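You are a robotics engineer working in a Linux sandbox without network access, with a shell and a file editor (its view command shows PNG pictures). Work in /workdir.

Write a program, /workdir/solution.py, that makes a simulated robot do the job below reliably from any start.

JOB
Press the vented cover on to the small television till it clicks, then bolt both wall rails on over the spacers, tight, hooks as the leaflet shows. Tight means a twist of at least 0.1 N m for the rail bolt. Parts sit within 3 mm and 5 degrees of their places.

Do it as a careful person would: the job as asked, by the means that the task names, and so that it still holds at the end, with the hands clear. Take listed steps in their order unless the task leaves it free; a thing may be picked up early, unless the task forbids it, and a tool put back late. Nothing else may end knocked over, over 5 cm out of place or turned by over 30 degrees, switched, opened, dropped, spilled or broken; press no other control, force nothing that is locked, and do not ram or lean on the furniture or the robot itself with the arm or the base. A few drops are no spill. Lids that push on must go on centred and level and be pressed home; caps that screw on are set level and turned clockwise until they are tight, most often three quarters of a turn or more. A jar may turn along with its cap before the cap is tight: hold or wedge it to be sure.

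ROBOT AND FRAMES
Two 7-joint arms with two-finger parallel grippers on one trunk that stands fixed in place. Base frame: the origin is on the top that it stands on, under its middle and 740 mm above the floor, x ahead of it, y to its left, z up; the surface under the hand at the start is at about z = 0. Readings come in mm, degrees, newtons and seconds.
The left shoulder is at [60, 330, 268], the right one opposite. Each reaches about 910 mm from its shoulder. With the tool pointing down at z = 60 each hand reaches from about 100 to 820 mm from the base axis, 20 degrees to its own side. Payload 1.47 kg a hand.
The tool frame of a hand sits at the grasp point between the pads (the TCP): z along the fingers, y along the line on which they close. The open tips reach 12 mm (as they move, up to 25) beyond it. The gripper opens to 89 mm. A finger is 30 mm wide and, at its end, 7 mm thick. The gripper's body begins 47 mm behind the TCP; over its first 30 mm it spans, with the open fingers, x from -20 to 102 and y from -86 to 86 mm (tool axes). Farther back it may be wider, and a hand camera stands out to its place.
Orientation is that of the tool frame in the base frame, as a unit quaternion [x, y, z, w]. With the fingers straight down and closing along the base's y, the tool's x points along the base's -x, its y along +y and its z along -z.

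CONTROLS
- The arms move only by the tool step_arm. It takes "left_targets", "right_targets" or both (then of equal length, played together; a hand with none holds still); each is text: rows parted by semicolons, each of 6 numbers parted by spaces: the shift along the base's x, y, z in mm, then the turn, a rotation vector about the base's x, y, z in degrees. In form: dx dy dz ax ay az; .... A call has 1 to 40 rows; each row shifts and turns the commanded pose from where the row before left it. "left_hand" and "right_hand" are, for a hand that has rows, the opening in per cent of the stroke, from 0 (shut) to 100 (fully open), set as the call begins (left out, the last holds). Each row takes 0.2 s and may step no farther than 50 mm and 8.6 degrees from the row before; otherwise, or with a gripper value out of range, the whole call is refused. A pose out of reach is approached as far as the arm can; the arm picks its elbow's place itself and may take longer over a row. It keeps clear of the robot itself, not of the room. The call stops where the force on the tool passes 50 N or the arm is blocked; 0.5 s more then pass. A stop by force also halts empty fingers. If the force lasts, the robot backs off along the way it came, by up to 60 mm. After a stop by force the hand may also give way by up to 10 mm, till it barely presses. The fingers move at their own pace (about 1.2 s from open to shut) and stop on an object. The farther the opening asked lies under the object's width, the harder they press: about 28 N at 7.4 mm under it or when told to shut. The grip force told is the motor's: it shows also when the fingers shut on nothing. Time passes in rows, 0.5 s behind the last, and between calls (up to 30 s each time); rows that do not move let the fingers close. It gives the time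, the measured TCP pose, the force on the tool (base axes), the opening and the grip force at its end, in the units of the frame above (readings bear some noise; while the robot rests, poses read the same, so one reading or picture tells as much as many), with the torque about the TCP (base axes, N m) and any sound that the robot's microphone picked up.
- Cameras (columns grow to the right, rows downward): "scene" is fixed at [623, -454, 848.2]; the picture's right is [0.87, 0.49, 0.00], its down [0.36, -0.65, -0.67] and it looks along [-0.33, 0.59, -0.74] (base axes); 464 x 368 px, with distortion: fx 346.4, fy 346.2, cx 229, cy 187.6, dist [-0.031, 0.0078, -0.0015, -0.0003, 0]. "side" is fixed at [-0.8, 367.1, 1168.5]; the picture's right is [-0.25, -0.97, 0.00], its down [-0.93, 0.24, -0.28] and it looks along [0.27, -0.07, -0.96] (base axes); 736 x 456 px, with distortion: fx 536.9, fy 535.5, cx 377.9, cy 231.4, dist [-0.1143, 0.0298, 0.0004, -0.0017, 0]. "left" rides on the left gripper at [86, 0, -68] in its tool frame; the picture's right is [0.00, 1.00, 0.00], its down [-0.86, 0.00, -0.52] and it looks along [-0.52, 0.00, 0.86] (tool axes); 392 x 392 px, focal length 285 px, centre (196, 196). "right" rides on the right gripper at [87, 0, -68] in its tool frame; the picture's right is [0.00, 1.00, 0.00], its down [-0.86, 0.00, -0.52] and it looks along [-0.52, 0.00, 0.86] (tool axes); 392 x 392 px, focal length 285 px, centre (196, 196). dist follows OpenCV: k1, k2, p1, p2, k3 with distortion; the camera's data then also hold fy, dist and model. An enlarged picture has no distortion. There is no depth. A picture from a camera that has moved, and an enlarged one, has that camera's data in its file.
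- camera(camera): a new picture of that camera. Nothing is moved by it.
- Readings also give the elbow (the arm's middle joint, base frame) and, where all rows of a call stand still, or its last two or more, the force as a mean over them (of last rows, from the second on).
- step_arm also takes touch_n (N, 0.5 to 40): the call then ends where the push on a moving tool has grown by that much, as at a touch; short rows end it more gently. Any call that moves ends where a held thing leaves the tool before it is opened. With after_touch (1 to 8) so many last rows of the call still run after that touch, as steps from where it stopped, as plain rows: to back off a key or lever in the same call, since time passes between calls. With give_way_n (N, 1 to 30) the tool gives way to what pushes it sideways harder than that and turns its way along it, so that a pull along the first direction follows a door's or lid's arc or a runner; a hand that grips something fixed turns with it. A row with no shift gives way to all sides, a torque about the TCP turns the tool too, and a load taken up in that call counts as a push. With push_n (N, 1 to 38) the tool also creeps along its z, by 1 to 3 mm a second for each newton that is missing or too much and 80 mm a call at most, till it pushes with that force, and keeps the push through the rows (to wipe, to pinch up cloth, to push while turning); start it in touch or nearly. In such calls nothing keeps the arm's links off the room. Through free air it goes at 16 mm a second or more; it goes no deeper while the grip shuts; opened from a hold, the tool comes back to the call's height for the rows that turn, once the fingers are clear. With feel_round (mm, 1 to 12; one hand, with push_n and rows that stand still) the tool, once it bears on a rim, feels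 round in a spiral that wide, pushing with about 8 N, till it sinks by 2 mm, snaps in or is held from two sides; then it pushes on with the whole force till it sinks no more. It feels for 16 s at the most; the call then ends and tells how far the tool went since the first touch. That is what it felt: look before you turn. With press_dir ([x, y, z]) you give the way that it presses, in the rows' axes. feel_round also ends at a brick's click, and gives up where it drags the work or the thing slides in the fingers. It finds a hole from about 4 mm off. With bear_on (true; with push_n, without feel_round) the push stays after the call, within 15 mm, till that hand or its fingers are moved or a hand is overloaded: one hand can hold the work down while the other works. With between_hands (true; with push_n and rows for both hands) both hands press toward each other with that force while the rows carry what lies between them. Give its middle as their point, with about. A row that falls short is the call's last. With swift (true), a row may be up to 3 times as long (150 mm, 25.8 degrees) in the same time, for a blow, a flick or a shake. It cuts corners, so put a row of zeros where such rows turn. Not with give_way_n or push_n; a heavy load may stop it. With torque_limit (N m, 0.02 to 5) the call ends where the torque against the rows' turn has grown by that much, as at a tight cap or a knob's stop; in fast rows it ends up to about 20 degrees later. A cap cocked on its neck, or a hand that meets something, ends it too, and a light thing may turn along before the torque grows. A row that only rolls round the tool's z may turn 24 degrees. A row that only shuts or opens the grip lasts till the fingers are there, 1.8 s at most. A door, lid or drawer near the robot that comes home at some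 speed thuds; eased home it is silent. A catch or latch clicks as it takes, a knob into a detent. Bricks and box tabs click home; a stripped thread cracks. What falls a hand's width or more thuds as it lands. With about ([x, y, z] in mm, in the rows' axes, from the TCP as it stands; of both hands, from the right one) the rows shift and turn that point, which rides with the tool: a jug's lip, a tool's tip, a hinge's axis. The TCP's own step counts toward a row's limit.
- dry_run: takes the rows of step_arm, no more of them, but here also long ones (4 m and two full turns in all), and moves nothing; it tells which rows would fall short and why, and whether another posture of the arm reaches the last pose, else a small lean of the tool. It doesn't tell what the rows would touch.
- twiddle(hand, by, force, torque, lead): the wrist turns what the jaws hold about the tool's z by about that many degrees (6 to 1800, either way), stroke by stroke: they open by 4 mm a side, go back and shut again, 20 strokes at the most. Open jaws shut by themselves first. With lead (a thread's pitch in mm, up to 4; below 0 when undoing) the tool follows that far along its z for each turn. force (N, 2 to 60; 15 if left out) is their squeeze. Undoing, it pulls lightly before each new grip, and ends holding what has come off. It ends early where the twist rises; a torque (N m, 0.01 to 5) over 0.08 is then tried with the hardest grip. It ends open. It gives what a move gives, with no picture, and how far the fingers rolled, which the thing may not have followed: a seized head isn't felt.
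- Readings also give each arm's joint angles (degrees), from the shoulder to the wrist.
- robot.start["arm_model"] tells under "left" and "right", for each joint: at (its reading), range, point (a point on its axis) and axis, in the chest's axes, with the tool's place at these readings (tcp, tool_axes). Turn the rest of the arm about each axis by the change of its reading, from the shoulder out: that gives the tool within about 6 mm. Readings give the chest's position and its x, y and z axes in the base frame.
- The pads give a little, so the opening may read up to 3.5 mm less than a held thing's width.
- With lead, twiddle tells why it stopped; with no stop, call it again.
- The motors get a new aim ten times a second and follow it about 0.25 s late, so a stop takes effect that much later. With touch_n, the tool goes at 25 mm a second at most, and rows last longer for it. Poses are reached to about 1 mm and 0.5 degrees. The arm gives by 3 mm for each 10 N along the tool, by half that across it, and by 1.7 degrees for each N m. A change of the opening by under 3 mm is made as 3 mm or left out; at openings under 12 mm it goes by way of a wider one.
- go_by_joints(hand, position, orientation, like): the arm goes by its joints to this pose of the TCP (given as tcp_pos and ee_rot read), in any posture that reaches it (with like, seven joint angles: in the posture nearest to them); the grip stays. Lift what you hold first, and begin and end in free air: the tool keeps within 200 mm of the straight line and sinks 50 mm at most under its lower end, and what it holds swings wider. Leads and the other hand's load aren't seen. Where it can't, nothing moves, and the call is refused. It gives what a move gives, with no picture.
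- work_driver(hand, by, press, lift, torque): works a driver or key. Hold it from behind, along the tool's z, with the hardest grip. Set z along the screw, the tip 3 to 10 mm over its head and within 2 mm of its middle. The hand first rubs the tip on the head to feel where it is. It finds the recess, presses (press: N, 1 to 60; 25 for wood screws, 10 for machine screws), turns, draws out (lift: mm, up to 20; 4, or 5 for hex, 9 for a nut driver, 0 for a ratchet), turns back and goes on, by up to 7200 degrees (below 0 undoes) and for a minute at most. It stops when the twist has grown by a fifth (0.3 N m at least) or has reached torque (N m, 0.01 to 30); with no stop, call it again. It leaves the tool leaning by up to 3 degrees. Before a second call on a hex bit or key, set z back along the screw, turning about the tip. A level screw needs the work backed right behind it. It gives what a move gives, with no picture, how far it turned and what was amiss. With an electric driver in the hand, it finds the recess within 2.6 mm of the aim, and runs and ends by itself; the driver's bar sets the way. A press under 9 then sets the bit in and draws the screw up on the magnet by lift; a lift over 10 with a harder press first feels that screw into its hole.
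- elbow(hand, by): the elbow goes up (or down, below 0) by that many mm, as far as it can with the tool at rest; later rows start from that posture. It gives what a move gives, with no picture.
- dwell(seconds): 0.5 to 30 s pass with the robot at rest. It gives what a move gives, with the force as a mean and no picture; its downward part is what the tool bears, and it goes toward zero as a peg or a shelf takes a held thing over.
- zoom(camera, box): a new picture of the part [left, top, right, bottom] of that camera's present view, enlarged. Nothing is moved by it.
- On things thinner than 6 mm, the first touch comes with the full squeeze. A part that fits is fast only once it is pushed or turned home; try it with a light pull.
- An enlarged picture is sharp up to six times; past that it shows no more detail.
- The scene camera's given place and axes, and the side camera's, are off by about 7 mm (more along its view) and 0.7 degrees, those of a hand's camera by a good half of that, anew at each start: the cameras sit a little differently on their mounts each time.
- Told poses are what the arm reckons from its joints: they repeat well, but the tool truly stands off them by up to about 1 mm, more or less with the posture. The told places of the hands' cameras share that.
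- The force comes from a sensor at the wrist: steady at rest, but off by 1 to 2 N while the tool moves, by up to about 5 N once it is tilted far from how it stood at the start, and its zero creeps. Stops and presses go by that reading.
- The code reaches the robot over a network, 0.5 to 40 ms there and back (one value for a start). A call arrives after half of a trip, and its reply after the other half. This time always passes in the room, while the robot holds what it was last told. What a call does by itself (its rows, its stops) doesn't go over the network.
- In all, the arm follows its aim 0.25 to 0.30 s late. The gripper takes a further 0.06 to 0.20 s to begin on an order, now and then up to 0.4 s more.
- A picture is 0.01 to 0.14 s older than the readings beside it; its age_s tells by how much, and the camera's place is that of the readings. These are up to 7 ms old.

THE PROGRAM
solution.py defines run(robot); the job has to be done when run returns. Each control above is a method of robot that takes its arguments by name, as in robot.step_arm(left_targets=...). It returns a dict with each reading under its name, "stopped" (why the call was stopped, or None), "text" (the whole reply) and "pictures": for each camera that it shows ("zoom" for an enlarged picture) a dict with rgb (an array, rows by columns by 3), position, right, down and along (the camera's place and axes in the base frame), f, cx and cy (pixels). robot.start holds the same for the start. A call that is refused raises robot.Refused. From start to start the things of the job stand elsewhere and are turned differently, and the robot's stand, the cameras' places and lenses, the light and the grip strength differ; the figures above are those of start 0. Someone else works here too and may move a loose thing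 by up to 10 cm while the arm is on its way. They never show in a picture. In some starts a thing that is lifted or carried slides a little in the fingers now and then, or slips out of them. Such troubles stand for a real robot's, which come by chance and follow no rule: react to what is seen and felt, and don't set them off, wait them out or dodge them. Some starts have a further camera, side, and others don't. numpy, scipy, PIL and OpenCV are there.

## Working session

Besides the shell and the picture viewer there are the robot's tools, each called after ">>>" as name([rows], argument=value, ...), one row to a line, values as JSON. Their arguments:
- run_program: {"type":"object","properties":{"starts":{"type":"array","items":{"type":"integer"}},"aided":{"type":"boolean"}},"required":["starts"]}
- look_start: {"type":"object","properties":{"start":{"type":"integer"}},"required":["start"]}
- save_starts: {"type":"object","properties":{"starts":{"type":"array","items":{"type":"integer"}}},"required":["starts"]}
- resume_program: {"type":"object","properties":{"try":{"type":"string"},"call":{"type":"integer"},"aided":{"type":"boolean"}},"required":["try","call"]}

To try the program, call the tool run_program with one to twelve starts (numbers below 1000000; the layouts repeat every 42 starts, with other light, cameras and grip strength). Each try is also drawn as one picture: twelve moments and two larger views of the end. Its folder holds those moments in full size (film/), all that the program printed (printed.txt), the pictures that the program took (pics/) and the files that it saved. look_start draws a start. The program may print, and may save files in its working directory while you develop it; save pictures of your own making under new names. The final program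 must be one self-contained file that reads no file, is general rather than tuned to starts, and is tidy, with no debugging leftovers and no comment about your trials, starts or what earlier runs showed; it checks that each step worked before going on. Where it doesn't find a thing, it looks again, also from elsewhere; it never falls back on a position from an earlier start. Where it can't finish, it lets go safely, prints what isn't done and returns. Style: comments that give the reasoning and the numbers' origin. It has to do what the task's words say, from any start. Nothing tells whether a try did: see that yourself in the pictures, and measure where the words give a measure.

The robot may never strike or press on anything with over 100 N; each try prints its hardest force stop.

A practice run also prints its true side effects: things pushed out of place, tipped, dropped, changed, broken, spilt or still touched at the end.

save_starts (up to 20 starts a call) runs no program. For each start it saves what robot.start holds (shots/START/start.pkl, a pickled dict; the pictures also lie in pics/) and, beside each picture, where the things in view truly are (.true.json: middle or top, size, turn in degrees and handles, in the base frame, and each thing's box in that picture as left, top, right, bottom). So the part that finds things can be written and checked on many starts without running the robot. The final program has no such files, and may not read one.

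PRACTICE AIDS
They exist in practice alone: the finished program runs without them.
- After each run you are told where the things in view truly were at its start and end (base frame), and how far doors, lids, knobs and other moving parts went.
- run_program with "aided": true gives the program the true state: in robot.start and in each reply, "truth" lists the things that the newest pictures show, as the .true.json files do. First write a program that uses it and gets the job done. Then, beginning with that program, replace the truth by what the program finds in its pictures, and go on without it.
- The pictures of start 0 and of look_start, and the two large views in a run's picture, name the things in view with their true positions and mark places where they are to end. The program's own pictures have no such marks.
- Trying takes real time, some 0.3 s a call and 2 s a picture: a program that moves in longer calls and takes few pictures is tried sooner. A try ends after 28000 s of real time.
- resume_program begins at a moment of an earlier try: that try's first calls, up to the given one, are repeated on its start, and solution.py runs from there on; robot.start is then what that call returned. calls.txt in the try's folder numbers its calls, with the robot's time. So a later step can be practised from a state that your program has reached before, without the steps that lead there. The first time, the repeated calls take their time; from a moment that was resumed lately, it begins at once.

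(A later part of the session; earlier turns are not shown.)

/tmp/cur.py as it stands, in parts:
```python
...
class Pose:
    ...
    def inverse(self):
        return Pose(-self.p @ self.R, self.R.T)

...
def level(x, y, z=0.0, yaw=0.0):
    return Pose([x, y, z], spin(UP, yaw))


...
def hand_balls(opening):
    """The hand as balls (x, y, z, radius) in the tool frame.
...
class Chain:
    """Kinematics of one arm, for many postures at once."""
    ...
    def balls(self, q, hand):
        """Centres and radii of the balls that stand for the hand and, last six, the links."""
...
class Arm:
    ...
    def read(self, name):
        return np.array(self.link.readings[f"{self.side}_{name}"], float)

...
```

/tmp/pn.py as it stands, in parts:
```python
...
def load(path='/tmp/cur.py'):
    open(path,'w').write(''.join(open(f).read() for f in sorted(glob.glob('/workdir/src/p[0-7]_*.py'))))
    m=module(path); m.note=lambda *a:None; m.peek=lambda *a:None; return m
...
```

View /workdir/v/a.png

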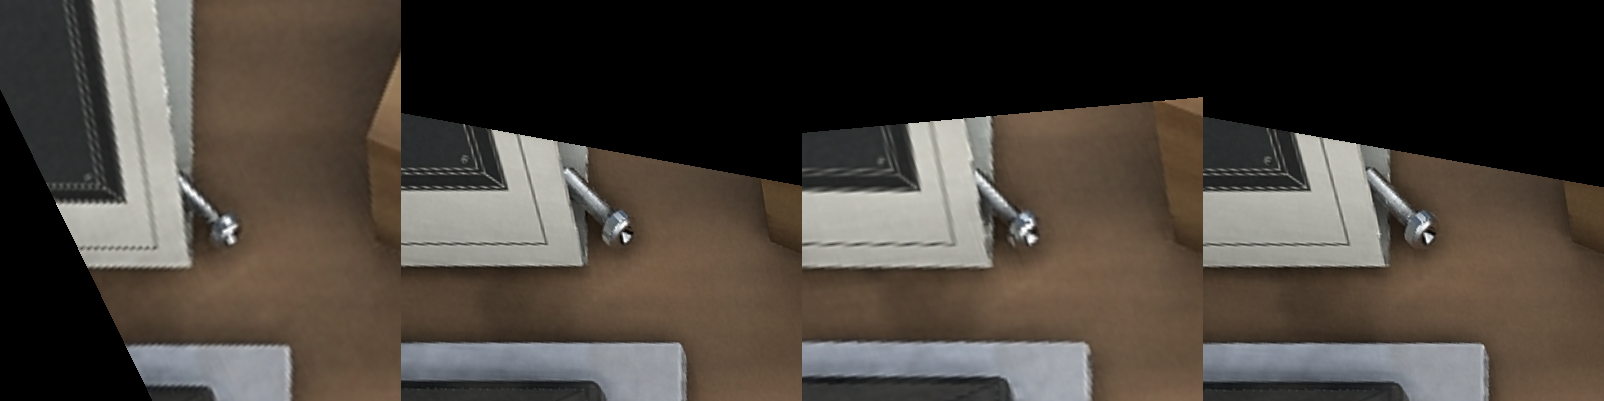

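```bash
cd /workdir; cat > /tmp/t3.py <<'E'
import sys,pickle,re; sys.path.insert(0,'/tmp')
from pn import *
m=load()
for run in sorted(glob.glob('runs/05[347]_*')):
    try: start,log=pickle.load(open(run+'/rec.pkl','rb'))
    except Exception as e: continue
    txt=open(run+'/notes.txt').read(); tv=eval(re.findall(r'tv (\[.*?\])',txt)[-1]); tv=m.level(*tv)
    out=[]
    for side in ('left','right'):
        ch=m.Chain(start,side); Q=[(0,np.array(start[f'{side}_joint angles']),88.8)]
        for i,(name,kw,r) in enumerate(log):
            if isinstance(r,dict) and f'{side}_joint angles' in r:
                q=np.array(r[f'{side}_joint angles'])
                if abs(q-Q[-1][1]).max()>0.5: Q.append((i,q,r[f'{side}_opening']))
        best={dy:(1e9,0) for dy in (0,-30,30)}
        for (_,a,_),(i,b,o) in zip(Q,Q[1:]):
            c,rad=ch.balls(np.linspace(a,b,int(abs(a-b).max()/3)+2),m.hand_balls(o)); p=tv.inverse()(c)
            for dy in best:
                s=np.array([193,265.])/np.hypot(193,265); u=np.clip((p[...,0]-184)*s[0]+p[...,2]*s[1],0,328)
                d=np.sqrt((p[...,0]-184-u*s[0])**2+(p[...,2]-u*s[1])**2+np.maximum(abs(p[...,1]-dy)-210,0)**2)-rad
                if d.min()<best[dy][0]: best[dy]=(round(d.min()),i)
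        out.append((side[0],list(best.values())))
    print(run[-8:],int(run[-3:])%42,out)
E
python3 /tmp/t3.py
```

```text
start347 11 [('l', [(51, 97), (58, 97), (44, 97)]), ('r', [(64, 288), (64, 288), (64, 288)])]
start348 12 [('l', [(88, 127), (89, 127), (68, 138)]), ('r', [(82, 281), (82, 281), (82, 281)])]
start349 13 [('l', [(78, 128), (80, 128), (77, 127)]), ('r', [(79, 354), (57, 354), (87, 368)])]
start350 14 [('l', [(56, 140), (57, 140), (56, 140)]), ('r', [(108, 25), (98, 424), (111, 25)])]
start351 15 [('l', [(57, 89), (61, 136), (40, 122)]), ('r', [(65, 346), (65, 346), (65, 346)])]
start352 16 [('l', [(58, 128), (63, 128), (54, 118)]), ('r', [(120, 514), (105, 590), (124, 25)])]
start353 17 [('l', [(90, 78), (94, 78), (85, 89)]), ('r', [(67, 393), (53, 395), (88, 393)])]
start354 18 [('l', [(68, 112), (70, 128), (64, 112)]), ('r', [(93, 359), (93, 359), (93, 359)])]
start355 19 [('l', [(71, 132), (73, 132), (71, 132)]), ('r', [(82, 351), (82, 351), (82, 351)])]
start356 20 [('l', [(50, 153), (54, 153), (48, 153)]), ('r', [(74, 400), (74, 400), (74, 400)])]
start357 21 [('l', [(82, 165), (82, 165), (82, 165)]), ('r', [(54, 394), (33, 394), (78, 388)])]
start358 22 [('l', [(65, 149), (74, 186), (51, 149)]), ('r', [(103, 354), (78, 354), (109, 27)])]
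start359 23 [('l', [(73, 213), (73, 213), (73, 213)]), ('r', [(109, 27), (107, 27), (114, 27)])]
start360 24 [('l', [(51, 133), (53, 133), (51, 133)]), ('r', [(81, 285), (81, 285), (81, 285)])]
start361 25 [('l', [(60, 142), (66, 142), (46, 124)]), ('r', [(63, 373), (63, 373), (63, 373)])]
start362 26 [('l', [(62, 178), (63, 138), (56, 178)]), ('r', [(60, 466), (33, 466), (69, 414)])]
start363 27 [('l', [(90, 91), (95, 91), (87, 91)]), ('r', [(46, 305), (19, 305), (71, 305)])]
start364 28 [('l', [(52, 148), (54, 148), (39, 110)]), ('r', [(123, 24), (114, 371), (125, 24)])]
start365 29 [('l', [(51, 87), (58, 87), (46, 87)]), ('r', [(65, 343), (65, 343), (65, 343)])]
start366 30 [('l', [(81, 145), (82, 145), (78, 95)]), ('r', [(105, 25), (102, 25), (109, 25)])]
start367 31 [('l', [(93, 114), (98, 115), (90, 115)]), ('r', [(78, 371), (58, 371), (100, 371)])]
start368 32 [('l', [(68, 179), (68, 179), (68, 179)]), ('r', [(66, 346), (66, 346), (66, 346)])]
start369 33 [('l', [(170, 42), (170, 42), (170, 42)]), ('r', [(76, 367), (52, 378), (76, 367)])]
start370 34 [('l', [(25, 103), (39, 106), (-3, 103)]), ('r', [(83, 323), (83, 323), (83, 323)])]
start373 37 [('l', [(50, 181), (74, 181), (35, 181)]), ('r', [(68, 352), (67, 352), (71, 352)])]
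start383 5 [('l', [(61, 136), (61, 136), (61, 136)]), ('r', [(105, 294), (102, 294), (110, 294)])]
start384 6 [('l', [(109, 106), (112, 106), (100, 117)]), ('r', [(92, 387), (88, 393), (92, 387)])]
start385 7 [('l', [(61, 130), (62, 130), (61, 130)]), ('r', [(107, 26), (104, 26), (111, 26)])]
start386 8 [('l', [(52, 110), (54, 140), (25, 110)]), ('r', [(99, 363), (96, 360), (108, 363)])]
start387 9 [('l', [(52, 100), (58, 100), (47, 100)]), ('r', [(66, 350), (66, 350), (66, 350)])]
start388 10 [('l', [(79, 99), (85, 149), (75, 99)]), ('r', [(94, 367), (76, 373), (96, 367)])]
start389 11 [('l', [(51, 125), (59, 125), (45, 125)]), ('r', [(63, 369), (63, 369), (63, 369)])]
start390 12 [('l', [(68, 158), (69, 158), (52, 169)]), ('r', [(81, 329), (81, 329), (81, 329)])]
start391 13 [('l', [(62, 147), (64, 147), (61, 147)]), ('r', [(69, 427), (51, 429), (75, 376)])]
start392 14 [('l', [(59, 101), (62, 101), (57, 101)]), ('r', [(103, 25), (97, 334), (106, 25)])]
start393 15 [('l', [(46, 163), (51, 163), (22, 100)]), ('r', [(67, 383), (67, 383), (67, 383)])]
```

```bash
cd /workdir && cmp solution.py final_1525.py && sed -n '/^# -* the job/,$p' solution.py
```

```text
# -------------------------------------------------------------------------------------- the job

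# Height of each part's underside in its place; a bolt first rests on its thread, 5 mm short of tight.
SEAT = {"cover": 36.5, "spacer": BOSS_TOP, "rail": 69.0, "bolt": 54.0}
ATTEMPTS = 12           # for each step: enough to stand a part up and then try three grips


def hears(reply, *sounds):
    return any(line.startswith("heard") and sound in line for line in reply["text"].splitlines() for sound in sounds)


class Job(Handler):
    """The steps of the job. Each checks its own result and raises Trouble if that is not right."""

    def seat(self, kind, *bosses):
        """The pose of a part in its place, midway between these bosses."""
        return self.room.tv * Pose(BOSSES[list(bosses)].mean(0) + SEAT[kind] * UP)

    def uncover(self, arm, boss):
        """Move the hand that is over a boss so that its camera can see the mark there."""
        eye = arm.camera().p - self.mark(boss)
        aside = norm(eye[:2])
        if aside < 45:      # a leaning hand has its camera right over what it holds
            arm.move(arm.aim.shifted(20 * np.cross(arm.aim.R[:, 1], UP)))
        elif self.stages[boss] == "rail" and eye[2] < 1.3 * aside:      # the hook is in the way
            arm.rise(1.3 * aside - eye[2])

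    def sight(self, arm, boss, reach=6.0):
        """The level shift from where the mark at a boss ought to be to where this camera sees it.

        The arm's errors differ with its posture, so each place is measured from right over it.
        """
        place = self.find_mark(arm, boss, reach=reach)
        if place is None:
            raise Shifted("the television is not where it was")
        return place - self.mark(boss)

    def seated_top(self, arm, kind, boss, seat):
        """The top of the spacer or bolt in a seat, or None if it does not show there.

        The camera looks aslant, so one that stands too high shows aside: a spacer on the rim of its
        well by 2.7 mm, a bolt that is not in its hole by 9.
        """
        top = self.find_mark(arm, boss, kind)
        return top if top is not None and norm((top - seat.p)[:2]) < {"spacer": 2.2, "bolt": 5}[kind] else None

    def has_dropped_in(self, kind, boss):
        """Look whether a part that went missing right over its seat is in it after all."""
        seat = self.seat(kind, boss)
        if self.lost_at is None or norm((self.lost_at - seat.p)[:2]) > 30:
            return False
        arm = self.view(self.arms, self.mark(boss, kind), 180, pitches=(0, -8))
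        if self.seated_top(arm, kind, boss, seat) is None:
            return False
        self.room.things[:] = [t for t in self.room.things if t.kind != kind or norm(t.pose.p - seat.p) > 10]
        self.room.things.append(Thing(kind, seat, fitted=True))
        self.stages[boss], self.lost_at = kind, None
        return True

    def take_back(self, arm, thing, tool, width, opening):
        """Grip a part again that does not sit right; where that fails it counts as fallen on the set."""
        try:
            self.close_on(arm, thing, tool, width, opening)
        except Trouble:
            thing.fitted, thing.on_set = False, True
            raise

    def fit_cover(self):
        seat = self.seat("cover", 0, 1, 2, 3)
        arm = self.fetch("cover", [seat])
        self.bring(arm, seat)
        self.hold_at(arm, seat, 14)
        self.lower(arm, seat, 2, 6)
        # Push fits take up to 24 N. If 35 do nothing, the cover rests on something: feel for its seat.
        snapped = any(hears(arm.press(force, **options), "snap", "click")
                      for force, options in ((10, {}), (30, {}), (35, {}), (8, {"feel_round": 4}), (35, {})))
        self.check_hold(arm)
        if not snapped:
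            arm.rise(10, stride=3)      # the arm's give under that push
            arm.aim = arm.pose
            if not arm.rise(10, stride=1, touch_n=8)["stopped"]:    # it came along with a light pull
                raise Shifted("the cover did not snap on")
        arm.held.fitted = True
        self.let_go(arm, seat, arm.width + 14, 60)

    def fit_spacer(self, boss):
        if self.has_dropped_in("spacer", boss):
            return
        arm = self.fetch("spacer", [self.seat("spacer", boss)])
        seat = self.bring(arm, self.seat("spacer", boss))
        # Its well in the cover is 4.5 mm deep. Fingers that land first would feel like the rim.
        if arm.fingertips() - arm.load.p[2] < 4:
            self.set_down(arm)
            raise Trouble("the spacer had slid too far up the fingers")
        self.uncover(arm, boss)
        seat = seat.shifted(self.sight(arm, boss))
        self.hold_at(arm, seat, 12)
        height = self.lower(arm, seat, 1, 3)
        if height > 2.7:    # on the rim
            arm.press(6, feel_round=3)
            self.check_hold(arm)
            if arm.load.p[2] - seat.p[2] > 2.7:
                raise Trouble("the spacer does not go into its well")
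        thing, width = arm.held, arm.width
        thing.fitted = True
        tool = self.let_go(arm, seat, 26, 40)
        top = self.seated_top(arm, "spacer", boss, seat)
        if top is None:
            self.take_back(arm, thing, tool, width, 26)
            raise Shifted("the spacer does not sit in its well")
        self.stages[boss] = "spacer"
        # Pressing and feeling can shift the set a little; the four spacers tell where it now is.
        self.tops[boss] = self.room.tv.inverse()(top)
        if all(stage == "spacer" for stage in self.stages):
            self.room.tv = self.room.tv * match(BOSSES, self.tops)

    def fit_rail(self, *bosses):
        seat = self.seat("rail", *bosses)
        arm = self.fetch("rail", [seat])
        self.bring(arm, seat)
        # Held 45 mm aside, the rail leaves the spacer under the camera in view.
        aside = seat.R[:, 1] * (45 + abs(arm.grip.p[1])) * np.sign(seat.inverse()(arm.base)[1])
        self.hold_at(arm, seat.shifted(aside), OVER_SEAT["rail"], within=2)
        near, far = sorted(bosses, key=lambda boss: norm(self.mark(boss) - arm.camera().p))
        _, y, depth = arm.camera().inverse()(self.mark(near))
        aim = seat.shifted(self.sight(arm, near if abs(y) < 0.55 * depth else far))     # the view spans 0.69
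        self.hold_at(arm, aim, OVER_SEAT["rail"], within=2)
        self.hold_at(arm, aim, 14)
        thing, width, opening = arm.held, arm.width, max(arm.width + 8, 16)
        for _ in range(4):
            self.lower(arm, aim, 1, 3)
            thing.fitted = True
            # If it has slid down in the fingers, a new grip has to be lower, 4 mm over the spacers.
            slide = max(0, arm.fingertips() - seat.p[2] - 4)
            tool = self.let_go(arm, seat, opening, 90).shifted(-slide * UP)
            error = self.rail_error(arm, bosses)
            # The bolts will pull the rail into line, but along it their slots leave 3 mm of play.
            if error and abs(error.p[0]) < 1.4 and abs(error.p[1]) + abs(error.R[1, 0]) * 50 < 1.1:
                for boss in bosses:
                    self.stages[boss] = "rail"
                return
            arm.move(tool.shifted(20 * UP))
            self.take_back(arm, thing, tool, width, opening)
            arm.grip = arm.pose.inverse() * level(*arm.load.p[:2], seat.p[2], arm.load.yaw)
            if error is None:
                raise Shifted("the rail's slots are not over the spacers")
            aim = arm.load * error.inverse()
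            arm.rise(4, stride=2)
            self.hold_at(arm, aim, 4, within=0.25)
        raise Trouble("the rail does not stay in its place")

    def rail_error(self, arm, bosses):
        """A rail's pose as counted from the bores of its two spacers, or None where they do not show."""
        offsets = []
        for boss in bosses:
            place = Pose(self.mark(boss, "rail"), self.room.tv.R)
            found = find_slot(arm.look(place.p, 36), place)
            if not found:
                return None
            offsets.append(np.subtract(*found) @ place.R)
        ends = BOSSES[list(bosses)] * [1, 0, 0]
        return match(ends, ends + offsets)

    def fit_bolt(self, boss):
        if self.has_dropped_in("bolt", boss):
            return
        arm = self.fetch("bolt", [self.seat("bolt", boss)])
        seat = self.bring(arm, self.seat("bolt", boss))
        place = Pose(self.mark(boss), self.room.tv.R)
        self.uncover(arm, boss)
        found = find_slot(arm.look(place.p, 36), place)
        if not found:
            raise Shifted("the slot for the bolt is not where it was")
        slot, bore = found
        seat = seat.shifted(bore - place.p)
        # The slot is only 1 mm wider than the bolt: go in at its middle and draw the rail into line.
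        self.hold_at(arm, seat.shifted(0.7 * ((slot - bore) @ place.R[:, 1]) * place.R[:, 1]), 21)
        height = self.lower(arm, seat, 1, 2.5, lowest=2)    # its thread is a hard stop: let it fall the rest
        # The spacer stops it at 15, the rail's floor at 17. Under 11 it is in the bore, and only the
        # fingers have landed: it drops once let go.
        if 11 < height < 16:
            self.hold_at(arm, seat, height + 0.5, within=0.3)
            height = self.lower(arm, seat, 1, 2.5, lowest=2)
        if height > 11:
            arm.press(4, feel_round=3)
            self.check_hold(arm)
            if arm.load.p[2] - seat.p[2] > 11:
                raise Trouble("the bolt does not go into its hole")
        # Opened by 3 mm, the fingers are still 1 mm clear of the rail's walls.
        thing = arm.held
        thing.fitted = True
        self.let_go(arm, seat, 14, 40)
        if self.seated_top(arm, "bolt", boss, seat) is None:
            self.room.things.remove(thing)
            self.lost_at = seat.p
            raise Trouble("the bolt is not in its hole")
        self.stages[boss] = "bolt"

    def tighten(self, boss):
        heads = [self.room.tv * Pose(place + MARKS["bolt"][0] * UP) for place in BOSSES]
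        arm = self.fetch("driver", heads)
        head = self.bring(arm, heads[boss])
        head = head.shifted(self.sight(arm, boss, reach=12))
        self.hold_at(arm, head, 6, within=0.7)
        # The bolt needs about five turns. The driver's clutch then slips, far over the 0.1 N m asked
        # for, with the bit 2.7 mm in the head.
        reply = self.link("work_driver", hand=arm.side, by=3600, press=12, lift=4)
        arm.aim = arm.pose
        tool, depth = arm.pose, MARKS["tight"][0] - arm.load.p[2]
        arm.move(arm.aim * level(0, 0, -7), stride=0.7)     # eased out: a jerk can drag the set along
        arm.rise(OVER_SEAT["driver"], stride=10)
        arm.aim = arm.pose
        self.measure_grip(arm)      # the driver may have slid in the fingers on its way down
        depth = max(depth, MARKS["tight"][0] - (tool * arm.grip).p[2])
        # On a loose bolt the depth would be -2.3. Two degrees of rock in the fingers look like 3 mm.
        if "twist has grown" not in reply["text"] or depth < -1:
            raise Trouble("the bolt was not driven home")
        self.stages[boss] = "tight"

    def put_driver_back(self):
        for arm in self.arms:
            if arm.held:
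                self.set_down(arm)

    def persist(self, step, *arguments):
        """Try a step till it works, with a fresh look or a fresh grip after each failure."""
        reason = None
        for attempt in range(ATTEMPTS):
            try:
                return step(*arguments)
            except Exception as trouble:    # also a fit that fails on a useless picture
                if isinstance(trouble, Missing) and isinstance(reason, Missing):
                    raise
                reason = trouble
            with suppress(Trouble):
                self.back_off()
            with suppress(Exception):
                if isinstance(reason, Shifted):
                    self.find_tv_again()
                for arm in self.arms:
                    if arm.held and attempt % 3 == 2:
                        self.set_down(arm)
        raise reason

    def back_off(self):
        """Draw the hands up from the work."""
        for arm in self.arms:
            with suppress(Trouble):
                self.check_hold(arm)
            lowest = arm.load.p[2] if arm.held else arm.fingertips()
            if lowest < 110:
                arm.rise(8, stride=2)
                arm.rise(110 - lowest, stride=15)
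                arm.aim = arm.pose
                self.check_hold(arm)

    def clear_hands(self):
        """Leave what is still held where it is safe, and fold the arms away."""
        for arm in self.arms:
            with suppress(Exception):
                if arm.held:
                    self.set_down(arm)
            with suppress(Trouble):
                if arm.held and arm.held.kind != "driver":      # let go on its tip, that would topple
                    arm.put_down()
                arm.park()

    def prepare(self):
        for arm in self.arms:       # clear of the driver and the leaflet, wherever they are
            arm.rise(max(1.0, 330 - arm.pose.p[2]))
        self.find_tv()
        for arm in self.arms:
            self.calibrate(arm)

    def find_parts(self):
        self.survey(NEEDED)
        if not self.has_all("driver"):      # it stands so high that no hand may go low till it is found
            raise Missing("the electric driver was not found")
        self.room.surveyed = True

    def run(self):
        steps = [("find the television", self.prepare), ("find the parts", self.find_parts),
                 ("press the cover on", self.fit_cover)]
        steps += [(f"set spacer {i + 1}", self.fit_spacer, i) for i in range(4)]
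        steps += [("lay the left rail", self.fit_rail, 2, 3), ("lay the right rail", self.fit_rail, 0, 1)]
        steps += [(f"put in bolt {i + 1}", self.fit_bolt, i) for i in range(4)]
        steps += [(f"tighten bolt {i + 1}", self.tighten, i) for i in range(4)]
        steps += [("put the driver back", self.put_driver_back)]
        try:
            while steps:
                self.persist(*steps[0][1:])
                steps.pop(0)
            print("Done: the cover is on and both rails are bolted tight.")
        except Exception as trouble:        # whatever it was, the hands still have to come clear
            print(f"Stopped, as {trouble}. Not done:", ", ".join(name for name, *_ in steps))
        self.clear_hands()


def run(robot):
    Job(robot).run()
```

>>> run_program(starts=[406,407,408,409,410,411,412,413,414,415,416,417])

```text
start 406: the program ran to its end; ended at 573 s after 421 calls; force stops 0; side effects: none; picture: runs/059_start406/film.png
truly, at the start (base frame, mm): rail spacer middle [607.0, 555.0, 7.0], turned -40.0 degrees; rail spacer middle [490.0, 463.0, 7.0], turned 10.0 degrees; rail spacer middle [97.0, 205.0, 7.0], turned 134.0 degrees; rail spacer middle [402.0, 378.0, 7.0], turned 74.0 degrees; short wall rail middle [96.0, -19.0, 13.0], turned -178.0 degrees; short wall rail middle [255.0, -260.0, 13.0], turned 92.0 degrees; vented cover middle [207.0, 498.0, 19.0], turned 37.0 degrees; rail bolt middle [445.0, -206.0, 13.0], turned 99.0 degrees; rail bolt middle [361.0, -216.0, 13.0], turned -62.0 degrees; rail bolt middle [278.0, -169.0, 13.0], turned 75.0 degrees; rail bolt middle [410.0, -198.0, 13.0], turned -97.0 degrees; small television middle [357.0, 110.0, 33.0], turned -90.0 degrees;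 leaflet middle [631.0, 110.0, 133.0], turned -90.0 degrees; cross screwdriver middle [559.0, 489.0, 15.0], turned -91.0 degrees; electric cross screwdriver middle [556.0, -246.0, 159.0], turned -89.0 degrees; way bar (green end pushed in: it drives in; red: o middle [551.0, -246.0, 108.0], slid to 5.0 (shut -5.0, open 5.0)
truly, at the end (base frame, mm): rail spacer middle [301.0, 60.0, 62.0], turned -129.0 degrees; rail spacer middle [400.0, 61.0, 62.0], turned -65.0 degrees; rail spacer middle [300.0, 160.0, 62.0], turned 74.0 degrees; short wall rail middle [350.0, 60.0, 82.0], turned -90.0 degrees; short wall rail middle [350.0, 160.0, 82.0], turned -90.0 degrees; vented cover middle [350.0, 110.0, 56.0], turned -90.0 degrees
truly, parts that move: way bar (green end pushed in: it drives in; red: o slides from -5 (shut) to 5 (open) mm: 5 at the start, 5 to 5 on the way, 5 at the end; electric cross screwdriver shaft turns from 0 (shut) to 360 (open) degrees: 0 at the start, -7643 to 0 on the way, -7643 at the end
Done: the cover is on and both rails are bolted tight.

start 407: the program ran to its end; ended at 603 s after 424 calls; force stops 0; side effects: none; picture: runs/059_start407/film.png
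truly, at the start (base frame, mm): rail spacer middle [295.0, 497.0, 7.0], turned 128.0 degrees; rail spacer middle [479.0, 673.0, 7.0], turned 31.0 degrees; rail spacer middle [249.0, 439.0, 7.0], turned -10.0 degrees; rail spacer middle [266.0, 543.0, 7.0], turned -80.0 degrees; short wall rail middle [180.0, -119.0, 13.0], turned -99.0 degrees; short wall rail middle [262.0, -193.0, 13.0], turned 91.0 degrees; vented cover middle [106.0, 528.0, 19.0], turned -175.0 degrees; rail bolt middle [401.0, -204.0, 13.0], turned -26.0 degrees; rail bolt middle [100.0, 57.0, 13.0], turned -102.0 degrees; rail bolt middle [75.0, -227.0, 13.0], turned 44.0 degrees; rail bolt middle [402.0, -261.0, 13.0], turned 49.0 degrees; electric cross screwdriver middle [494.0, -151.0, 159.0], turned -91.0 degrees; job card middle [-70.0, 982.0, 208.0], turned 0.0 degrees; way bar (green end pushed in: it drives in; red: o middle [489.0, -151.0, 108.0], slid to 5.0 (shut -5.0, open 5.0); leaflet middle [581.0, 160.0, 133.0], turned -90.0 degrees; small television middle [307.0, 160.0, 33.0], turned -90.0 degrees
truly, at the end (base frame, mm): rail spacer middle [251.0, 210.0, 62.0], turned 76.0 degrees; rail spacer middle [251.0, 110.0, 62.0], turned -30.0 degrees; rail spacer middle [350.0, 210.0, 62.0], turned -10.0 degrees; rail spacer middle [351.0, 110.0, 62.0], turned -155.0 degrees; short wall rail middle [300.0, 210.0, 82.0], turned -90.0 degrees; short wall rail middle [300.0, 110.0, 82.0], turned -90.0 degrees; vented cover middle [300.0, 160.0, 56.0], turned -90.0 degrees; rail bolt middle [250.0, 210.0, 62.0], turned -160.0 degrees; rail bolt middle [250.0, 110.0, 62.0], turned -116.0 degrees
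truly, parts that move: way bar (green end pushed in: it drives in; red: o slides from -5 (shut) to 5 (open) mm: 5 at the start, 5 to 5 on the way, 5 at the end; electric cross screwdriver shaft turns from 0 (shut) to 360 (open) degrees: 0 at the start, -7673.8 to 0 on the way, -7673.8 at the end
Done: the cover is on and both rails are bolted tight.

start 408: the program ran to its end; ended at 602 s after 425 calls; force stops 0; side effects: none; picture: runs/059_start408/film.png
truly, at the start (base frame, mm): rail spacer middle [419.0, 634.0, 7.0], turned 128.0 degrees; rail spacer middle [406.0, 731.0, 7.0], turned -121.0 degrees; rail spacer middle [415.0, 488.0, 7.0], turned 27.0 degrees; rail spacer middle [435.0, 541.0, 7.0], turned -87.0 degrees; short wall rail middle [296.0, -86.0, 13.0], turned -89.0 degrees; short wall rail middle [126.0, -153.0, 13.0], turned -160.0 degrees; vented cover middle [216.0, 637.0, 19.0], turned 99.0 degrees; rail bolt middle [268.0, -299.0, 13.0], turned 116.0 degrees; rail bolt middle [422.0, -67.0, 13.0], turned -10.0 degrees; rail bolt middle [342.0, -150.0, 13.0], turned -11.0 degrees; rail bolt middle [116.0, 102.0, 13.0], turned 135.0 degrees; coin middle [120.0, 1002.0, 209.0], turned -90.0 degrees; job card middle [-20.0, 1032.0, 208.0], turned 0.0 degrees; electric cross screwdriver middle [477.0, -190.0, 159.0], turned -57.0 degrees; small television middle [357.0, 210.0, 33.0], turned -90.0 degrees; way bar (green end pushed in: it drives in; red: o middle [473.0, -192.0, 108.0], slid to 5.0 (shut -5.0, open 5.0)
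truly, at the end (base frame, mm): rail spacer middle [300.0, 159.0, 62.0], turned 25.0 degrees; rail spacer middle [400.0, 259.0, 62.0], turned -129.0 degrees; rail spacer middle [299.0, 259.0, 62.0], turned -33.0 degrees; rail spacer middle [400.0, 159.0, 62.0], turned -176.0 degrees; short wall rail middle [351.0, 159.0, 82.0], turned -90.0 degrees; short wall rail middle [351.0, 259.0, 82.0], turned -90.0 degrees; vented cover middle [350.0, 210.0, 56.0], turned -90.0 degrees; rail bolt middle [300.0, 160.0, 62.0], turned 36.0 degrees; rail bolt middle [300.0, 260.0, 62.0], turned -97.0 degrees; rail bolt middle [400.0, 160.0, 62.0], turned -87.0 degrees
truly, parts that move: way bar (green end pushed in: it drives in; red: o slides from -5 (shut) to 5 (open) mm: 5 at the start, 5 to 5 on the way, 5 at the end; electric cross screwdriver shaft turns from 0 (shut) to 360 (open) degrees: 0 at the start, -7732.8 to 0 on the way, -7732.8 at the end
Done: the cover is on and both rails are bolted tight.

start 409: the program ran to its end; ended at 625 s after 446 calls; force stops 0; side effects: none; picture: runs/059_start409/film.png
truly, at the start (base frame, mm): rail spacer middle [419.0, 725.0, 7.0], turned -71.0 degrees; rail spacer middle [350.0, 602.0, 7.0], turned 47.0 degrees; rail spacer middle [360.0, 562.0, 7.0], turned 38.0 degrees; rail spacer middle [372.0, 517.0, 7.0], turned -63.0 degrees; short wall rail middle [364.0, -93.0, 13.0], turned -88.0 degrees; short wall rail middle [429.0, -309.0, 13.0], turned 65.0 degrees; vented cover middle [175.0, 580.0, 19.0], turned -4.0 degrees; rail bolt middle [394.0, -143.0, 13.0], turned -116.0 degrees; electric cross screwdriver middle [606.0, -121.0, 159.0], turned -102.0 degrees; way bar (green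 end pushed in: it drives in; red: o middle [602.0, -120.0, 108.0], slid to 5.0 (shut -5.0, open 5.0); coin middle [120.0, 1002.0, 209.0], turned -90.0 degrees; coin middle [170.0, 992.0, 209.0], turned -90.0 degrees; electric cross screwdriver shaft middle [607.0, -121.0, 55.0], turned to 0.0 degrees (shut 0.0, open 360.0); leaflet middle [631.0, 210.0, 133.0], turned -90.0 degrees; tool block middle [607.0, -121.0, 35.0], turned -102.0 degrees; job card middle [-20.0, 1032.0, 208.0], turned 0.0 degrees
truly, at the end (base frame, mm): rail spacer middle [300.0, 161.0, 62.0], turned -101.0 degrees; rail spacer middle [401.0, 160.0, 62.0], turned -51.0 degrees; rail spacer middle [301.0, 260.0, 62.0], turned -52.0 degrees; rail spacer middle [401.0, 260.0, 62.0], turned -65.0 degrees; short wall rail middle [351.0, 260.0, 82.0], turned -91.0 degrees; short wall rail middle [351.0, 160.0, 82.0], turned -90.0 degrees; vented cover middle [350.0, 210.0, 56.0], turned -90.0 degrees
truly, parts that move: way bar (green end pushed in: it drives in; red: o slides from -5 (shut) to 5 (open) mm: 5 at the start, 5 to 5 on the way, 5 at the end; electric cross screwdriver shaft turns from 0 (shut) to 360 (open) degrees: 0 at the start, -7770.8 to 0 on the way, -7770.8 at the end
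Done: the cover is on and both rails are bolted tight.

start 410: the program ran to its end; ended at 575 s after 425 calls; force stops 0; side effects: none; picture: runs/059_start410/film.png
truly, at the start (base frame, mm): rail spacer middle [367.0, 527.0, 7.0], turned -120.0 degrees; rail spacer middle [284.0, 522.0, 7.0], turned -53.0 degrees; rail spacer middle [139.0, 236.0, 7.0], turned 13.0 degrees; rail spacer middle [418.0, 346.0, 7.0], turned -170.0 degrees; short wall rail middle [333.0, -267.0, 13.0], turned -89.0 degrees; short wall rail middle [299.0, -352.0, 13.0], turned 89.0 degrees; vented cover middle [300.0, 361.0, 19.0], turned -87.0 degrees; rail bolt middle [295.0, -476.0, 13.0], turned -111.0 degrees; rail bolt middle [188.0, -278.0, 13.0], turned -99.0 degrees; rail bolt middle [325.0, -471.0, 13.0], turned 167.0 degrees; rail bolt middle [171.0, -474.0, 13.0], turned -152.0 degrees; electric cross screwdriver middle [508.0, -355.0, 159.0], turned -73.0 degrees; way bar (green end pushed in: it drives in; red: o middle [503.0, -357.0, 108.0], slid to 5.0 (shut -5.0, open 5.0); small television middle [357.0, 10.0, 33.0], turned -90.0 degrees; electric cross screwdriver shaft middle [508.0, -355.0, 55.0], turned to 0.0 degrees (shut 0.0, open 360.0); tool block middle [509.0, -355.0, 35.0], turned -73.0 degrees
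truly, at the end (base frame, mm): rail spacer middle [401.0, 59.0, 62.0], turned 175.0 degrees; rail spacer middle [300.0, 60.0, 62.0], turned -129.0 degrees; rail spacer middle [400.0, -40.0, 62.0], turned 28.0 degrees; rail spacer middle [300.0, -40.0, 62.0], turned 144.0 degrees; short wall rail middle [350.0, 60.0, 82.0], turned -90.0 degrees; short wall rail middle [350.0, -40.0, 82.0], turned -90.0 degrees; vented cover middle [350.0, 10.0, 56.0], turned -90.0 degrees; rail bolt middle [400.0, -40.0, 62.0], turned -28.0 degrees; rail bolt middle [400.0, 60.0, 62.0], turned 168.0 degrees; rail bolt middle [300.0, -40.0, 62.0], turned -118.0 degrees
truly, parts that move: way bar (green end pushed in: it drives in; red: o slides from -5 (shut) to 5 (open) mm: 5 at the start, 5 to 5 on the way, 5 at the end; electric cross screwdriver shaft turns from 0 (shut) to 360 (open) degrees: 0 at the start, -7669.8 to 0 on the way, -7669.7 at the end
Done: the cover is on and both rails are bolted tight.

start 411: the program ran to its end; ended at 540 s after 389 calls; force stops 0; side effects: none; picture: runs/059_start411/film.png
truly, at the start (base frame, mm): rail spacer middle [447.0, 201.0, 7.0], turned -123.0 degrees; rail spacer middle [415.0, 109.0, 7.0], turned -19.0 degrees; rail spacer middle [401.0, 267.0, 7.0], turned 109.0 degrees; rail spacer middle [173.0, -30.0, 7.0], turned -81.0 degrees; short wall rail middle [311.0, -480.0, 13.0], turned 101.0 degrees; short wall rail middle [336.0, -562.0, 13.0], turned 89.0 degrees; vented cover middle [225.0, 164.0, 19.0], turned 31.0 degrees; rail bolt middle [518.0, -659.0, 13.0], turned -32.0 degrees; rail bolt middle [394.0, -671.0, 13.0], turned -57.0 degrees; rail bolt middle [179.0, -445.0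, 13.0], turned -21.0 degrees; rail bolt middle [161.0, -611.0, 13.0], turned -76.0 degrees; small television middle [357.0, -190.0, 33.0], turned -90.0 degrees; leaflet middle [628.0, -218.0, 133.0], turned -91.0 degrees; cross screwdriver middle [525.0, 206.0, 15.0], turned -83.0 degrees
truly, at the end (base frame, mm): rail spacer middle [299.0, -240.0, 62.0], turned 157.0 degrees; rail spacer middle [400.0, -240.0, 62.0], turned -50.0 degrees; rail spacer middle [300.0, -140.0, 62.0], turned 109.0 degrees; rail spacer middle [400.0, -140.0, 62.0], turned -141.0 degrees; short wall rail middle [350.0, -240.0, 82.0], turned -90.0 degrees; short wall rail middle [350.0, -140.0, 82.0], turned -90.0 degrees; vented cover middle [350.0, -190.0, 56.0], turned -90.0 degrees
truly, parts that move: way bar (green end pushed in: it drives in; red: o slides from -5 (shut) to 5 (open) mm: 5 at the start, 5 to 5 on the way, 5 at the end; electric cross screwdriver shaft turns from 0 (shut) to 360 (open) degrees: 0 at the start, -7712.4 to 0 on the way, -7712.4 at the end
Done: the cover is on and both rails are bolted tight.

start 412: the program ran to its end; ended at 564 s after 404 calls; force stops 0; side effects: none; picture: runs/059_start412/film.png
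truly, at the start (base frame, mm): rail spacer middle [391.0, 642.0, 7.0], turned 163.0 degrees; rail spacer middle [560.0, 369.0, 7.0], turned -94.0 degrees; rail spacer middle [442.0, 478.0, 7.0], turned 47.0 degrees; rail spacer middle [165.0, 240.0, 7.0], turned -138.0 degrees; short wall rail middle [296.0, -180.0, 13.0], turned -91.0 degrees; short wall rail middle [397.0, -417.0, 13.0], turned 89.0 degrees; vented cover middle [213.0, 469.0, 19.0], turned -163.0 degrees; rail bolt middle [228.0, -359.0, 13.0], turned -162.0 degrees; electric cross screwdriver middle [549.0, -208.0, 159.0], turned -101.0 degrees; leaflet middle [631.0, 110.0, 133.0], turned -90.0 degrees; small television middle [357.0, 110.0, 33.0], turned -90.0 degrees; tool block middle [550.0, -208.0, 35.0], turned -101.0 degrees; cross screwdriver middle [499.0, 491.0, 15.0], turned -84.0 degrees
truly, at the end (base frame, mm): rail spacer middle [401.0, 159.0, 62.0], turned 12.0 degrees; rail spacer middle [300.0, 60.0, 62.0], turned -139.0 degrees; rail spacer middle [401.0, 60.0, 62.0], turned 2.0 degrees; short wall rail middle [350.0, 160.0, 82.0], turned -90.0 degrees; short wall rail middle [351.0, 60.0, 82.0], turned -90.0 degrees; vented cover middle [350.0, 110.0, 56.0], turned -90.0 degrees; rail bolt middle [300.0, 60.0, 62.0], turned -85.0 degrees
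truly, parts that move: way bar (green end pushed in: it drives in; red: o slides from -5 (shut) to 5 (open) mm: 5 at the start, 5 to 5 on the way, 5 at the end; electric cross screwdriver shaft turns from 0 (shut) to 360 (open) degrees: 0 at the start, -7618.6 to 0 on the way, -7618.6 at the end
Done: the cover is on and both rails are bolted tight.

start 413: the program ran to its end; ended at 625 s after 436 calls; force stops 0; side effects: none; picture: runs/059_start413/film.png
truly, at the start (base frame, mm): rail spacer middle [456.0, 676.0, 7.0], turned 13.0 degrees; rail spacer middle [475.0, 765.0, 7.0], turned 67.0 degrees; rail spacer middle [420.0, 488.0, 7.0], turned -97.0 degrees; rail spacer middle [465.0, 499.0, 7.0], turned -7.0 degrees; short wall rail middle [184.0, -167.0, 13.0], turned -69.0 degrees; short wall rail middle [140.0, 110.0, 13.0], turned -168.0 degrees; vented cover middle [286.0, 599.0, 19.0], turned -156.0 degrees; rail bolt middle [327.0, -279.0, 13.0], turned -69.0 degrees; rail bolt middle [372.0, -132.0, 13.0], turned 43.0 degrees; rail bolt middle [455.0, -213.0, 13.0], turned -58.0 degrees; rail bolt middle [374.0, -289.0, 13.0], turned -36.0 degrees; electric cross screwdriver middle [463.0, -132.0, 159.0], turned -99.0 degrees; way bar (green end pushed in: it drives in; red: o middle [459.0, -131.0, 108.0], slid to 5.0 (shut -5.0, open 5.0); electric cross screwdriver shaft middle [464.0, -132.0, 55.0], turned to 0.0 degrees (shut 0.0, open 360.0); small television middle [357.0, 210.0, 33.0], turned -90.0 degrees; tool block middle [464.0, -132.0, 35.0], turned -99.0 degrees
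truly, at the end (base frame, mm): rail spacer middle [400.0, 159.0, 62.0], turned -46.0 degrees; rail spacer middle [301.0, 160.0, 62.0], turned -23.0 degrees; rail spacer middle [401.0, 259.0, 62.0], turned -111.0 degrees; rail spacer middle [301.0, 259.0, 62.0], turned -38.0 degrees; short wall rail middle [350.0, 159.0, 82.0], turned -90.0 degrees; short wall rail middle [351.0, 260.0, 82.0], turned -90.0 degrees; vented cover middle [350.0, 210.0, 56.0], turned -90.0 degrees; rail bolt middle [300.0, 260.0, 62.0], turned -158.0 degrees; rail bolt middle [400.0, 260.0, 62.0], turned -34.0 degrees; rail bolt middle [400.0, 160.0, 62.0], turned -42.0 degrees; rail bolt middle [300.0, 160.0, 62.0], turned -48.0 degrees
truly, parts that move: way bar (green end pushed in: it drives in; red: o slides from -5 (shut) to 5 (open) mm: 5 at the start, 5 to 5 on the way, 5 at the end; electric cross screwdriver shaft turns from 0 (shut) to 360 (open) degrees: 0 at the start, -8966.3 to 0 on the way, -8966.3 at the end
Done: the cover is on and both rails are bolted tight.

start 414: the program ran to its end; ended at 591 s after 420 calls; force stops 0; side effects: none; picture: runs/059_start414/film.png
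truly, at the start (base frame, mm): rail spacer middle [466.0, 368.0, 7.0], turned 48.0 degrees; rail spacer middle [154.0, 51.0, 7.0], turned -139.0 degrees; rail spacer middle [451.0, 320.0, 7.0], turned -122.0 degrees; rail spacer middle [436.0, 197.0, 7.0], turned 100.0 degrees; short wall rail middle [315.0, -487.0, 13.0], turned -88.0 degrees; short wall rail middle [269.0, -554.0, 13.0], turned 90.0 degrees; vented cover middle [270.0, 226.0, 19.0], turned -50.0 degrees; rail bolt middle [82.0, -593.0, 13.0], turned -150.0 degrees; rail bolt middle [226.0, -648.0, 13.0], turned -71.0 degrees; rail bolt middle [155.0, -432.0, 13.0], turned -170.0 degrees; rail bolt middle [422.0, -535.0, 13.0], turned -179.0 degrees; cross screwdriver middle [549.0, 146.0, 15.0], turned -63.0 degrees; leaflet middle [631.0, -190.0, 133.0], turned -90.0 degrees; small television middle [357.0, -190.0, 33.0], turned -90.0 degrees
truly, at the end (base frame, mm): rail spacer middle [400.0, -240.0, 62.0], turned -27.0 degrees; rail spacer middle [401.0, -140.0, 62.0], turned -169.0 degrees; rail spacer middle [300.0, -140.0, 62.0], turned -179.0 degrees; rail spacer middle [299.0, -240.0, 62.0], turned 25.0 degrees; short wall rail middle [350.0, -140.0, 82.0], turned -90.0 degrees; short wall rail middle [350.0, -240.0, 82.0], turned -90.0 degrees; vented cover middle [350.0, -190.0, 56.0], turned -90.0 degrees; coin middle [170.0, 592.0, 209.0], turned -90.0 degrees; coin middle [120.0, 602.0, 209.0], turned -90.0 degrees
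truly, parts that move: way bar (green end pushed in: it drives in; red: o slides from -5 (shut) to 5 (open) mm: 5 at the start, 5 to 5 on the way, 5 at the end; electric cross screwdriver shaft turns from 0 (shut) to 360 (open) degrees: 0 at the start, -7676.9 to 0 on the way, -7676.9 at the end
Done: the cover is on and both rails are bolted tight.

start 415: the program ran to its end; ended at 625 s after 440 calls; force stops 0; side effects: none; picture: runs/059_start415/film.png
truly, at the start (base frame, mm): rail spacer middle [382.0, 603.0, 7.0], turned 119.0 degrees; rail spacer middle [124.0, 408.0, 7.0], turned 28.0 degrees; rail spacer middle [365.0, 526.0, 7.0], turned 167.0 degrees; rail spacer middle [480.0, 468.0, 7.0], turned -171.0 degrees; short wall rail middle [328.0, -78.0, 13.0], turned -84.0 degrees; short wall rail middle [324.0, -145.0, 13.0], turned 89.0 degrees; vented cover middle [182.0, 577.0, 19.0], turned -160.0 degrees; electric cross screwdriver middle [496.0, -159.0, 159.0], turned -97.0 degrees; way bar (green end pushed in: it drives in; red: o middle [491.0, -158.0, 108.0], slid to 5.0 (shut -5.0, open 5.0); leaflet middle [631.0, 210.0, 133.0], turned -90.0 degrees; small television middle [357.0, 210.0, 33.0], turned -90.0 degrees; tool block middle [497.0, -159.0, 35.0], turned -97.0 degrees; cross screwdriver middle [500.0, 595.0, 15.0], turned -75.0 degrees
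truly, at the end (base frame, mm): rail spacer middle [300.0, 159.0, 62.0], turned 20.0 degrees; rail spacer middle [401.0, 160.0, 62.0], turned 85.0 degrees; rail spacer middle [401.0, 260.0, 62.0], turned 159.0 degrees; short wall rail middle [351.0, 259.0, 82.0], turned -90.0 degrees; short wall rail middle [352.0, 159.0, 82.0], turned -90.0 degrees; vented cover middle [350.0, 210.0, 56.0], turned -90.0 degrees
truly, parts that move: way bar (green end pushed in: it drives in; red: o slides from -5 (shut) to 5 (open) mm: 5 at the start, 5 to 5 on the way, 5 at the end; electric cross screwdriver shaft turns from 0 (shut) to 360 (open) degrees: 0 at the start, -7639.5 to 0 on the way, -7639.5 at the end
Done: the cover is on and both rails are bolted tight.

start 416: the program ran to its end; ended at 578 s after 405 calls; force stops 0; side effects: none; picture: runs/059_start416/film.png
truly, at the start (base frame, mm): rail spacer middle [497.0, 127.0, 7.0], turned -62.0 degrees; rail spacer middle [294.0, 164.0, 7.0], turned 50.0 degrees; rail spacer middle [413.0, 159.0, 7.0], turned -85.0 degrees; rail spacer middle [123.0, -72.0, 7.0], turned -56.0 degrees; short wall rail middle [330.0, -480.0, 13.0], turned -88.0 degrees; short wall rail middle [50.0, -574.0, 13.0], turned 0.0 degrees; vented cover middle [170.0, 169.0, 19.0], turned -83.0 degrees; rail bolt middle [458.0, -479.0, 13.0], turned 24.0 degrees; rail bolt middle [436.0, -645.0, 13.0], turned -158.0 degrees; rail bolt middle [464.0, -680.0, 13.0], turned 53.0 degrees; rail bolt middle [249.0, -547.0, 13.0], turned 64.0 degrees; electric cross screwdriver middle [538.0, -514.0, 159.0], turned -86.0 degrees; way bar (green end pushed in: it drives in; red: o middle [533.0, -514.0, 108.0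], slid to 5.0 (shut -5.0, open 5.0); small television middle [357.0, -190.0, 33.0], turned -90.0 degrees; leaflet middle [627.0, -189.0, 133.0], turned -91.0 degrees; tool block middle [539.0, -514.0, 35.0], turned -86.0 degrees
truly, at the end (base frame, mm): rail spacer middle [300.0, -241.0, 62.0], turned -78.0 degrees; rail spacer middle [300.0, -140.0, 62.0], turned 79.0 degrees; rail spacer middle [400.0, -240.0, 62.0], turned -160.0 degrees; short wall rail middle [349.0, -140.0, 82.0], turned -90.0 degrees; short wall rail middle [351.0, -240.0, 82.0], turned -90.0 degrees; vented cover middle [350.0, -190.0, 56.0], turned -90.0 degrees; coin middle [170.0, 592.0, 209.0], turned -90.0 degrees
truly, parts that move: way bar (green end pushed in: it drives in; red: o slides from -5 (shut) to 5 (open) mm: 5 at the start, 5 to 5 on the way, 5 at the end; electric cross screwdriver shaft turns from 0 (shut) to 360 (open) degrees: -0 at the start, -7717.3 to -0 on the way, -7717.3 at the end
Done: the cover is on and both rails are bolted tight.

start 417: the program ran to its end; ended at 573 s after 420 calls; force stops 1, the hardest at 50 N; side effects: none; picture: runs/059_start417/film.png
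truly, at the start (base frame, mm): rail spacer middle [405.0, 725.0, 7.0], turned -130.0 degrees; rail spacer middle [134.0, 396.0, 7.0], turned -93.0 degrees; rail spacer middle [540.0, 465.0, 7.0], turned -124.0 degrees; rail spacer middle [427.0, 600.0, 7.0], turned -164.0 degrees; short wall rail middle [310.0, -74.0, 13.0], turned -87.0 degrees; short wall rail middle [79.0, -186.0, 13.0], turned -43.0 degrees; vented cover middle [198.0, 593.0, 19.0], turned 19.0 degrees; rail bolt middle [386.0, -253.0, 13.0], turned 54.0 degrees; rail bolt middle [467.0, -173.0, 13.0], turned 40.0 degrees; rail bolt middle [239.0, -311.0, 13.0], turned 73.0 degrees; rail bolt middle [322.0, -160.0, 13.0], turned 177.0 degrees; electric cross screwdriver middle [554.0, -115.0, 159.0], turned -93.0 degrees; way bar (green end pushed in: it drives in; red: o middle [549.0, -115.0, 108.0], slid to 5.0 (shut -5.0, open 5.0); electric cross screwdriver shaft middle [555.0, -115.0, 55.0], turned to 0.0 degrees (shut 0.0, open 360.0); tool block middle [555.0, -115.0, 35.0], turned -93.0 degrees; leaflet middle [631.0, 210.0, 133.0], turned -90.0 degrees
truly, at the end (base frame, mm): rail spacer middle [299.0, 160.0, 62.0], turned 178.0 degrees; rail spacer middle [300.0, 261.0, 62.0], turned -139.0 degrees; rail spacer middle [400.0, 160.0, 62.0], turned -134.0 degrees; short wall rail middle [352.0, 260.0, 82.0], turned -90.0 degrees; short wall rail middle [349.0, 160.0, 82.0], turned -90.0 degrees; vented cover middle [350.0, 210.0, 56.0], turned -90.0 degrees; rail bolt middle [300.0, 160.0, 62.0], turned 25.0 degrees
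truly, parts that move: way bar (green end pushed in: it drives in; red: o slides from -5 (shut) to 5 (open) mm: 5 at the start, 5 to 5 on the way, 5 at the end; electric cross screwdriver shaft turns from 0 (shut) to 360 (open) degrees: 0 at the start, -7655.1 to 0 on the way, -7655.1 at the end
Done: the cover is on and both rails are bolted tight.
```

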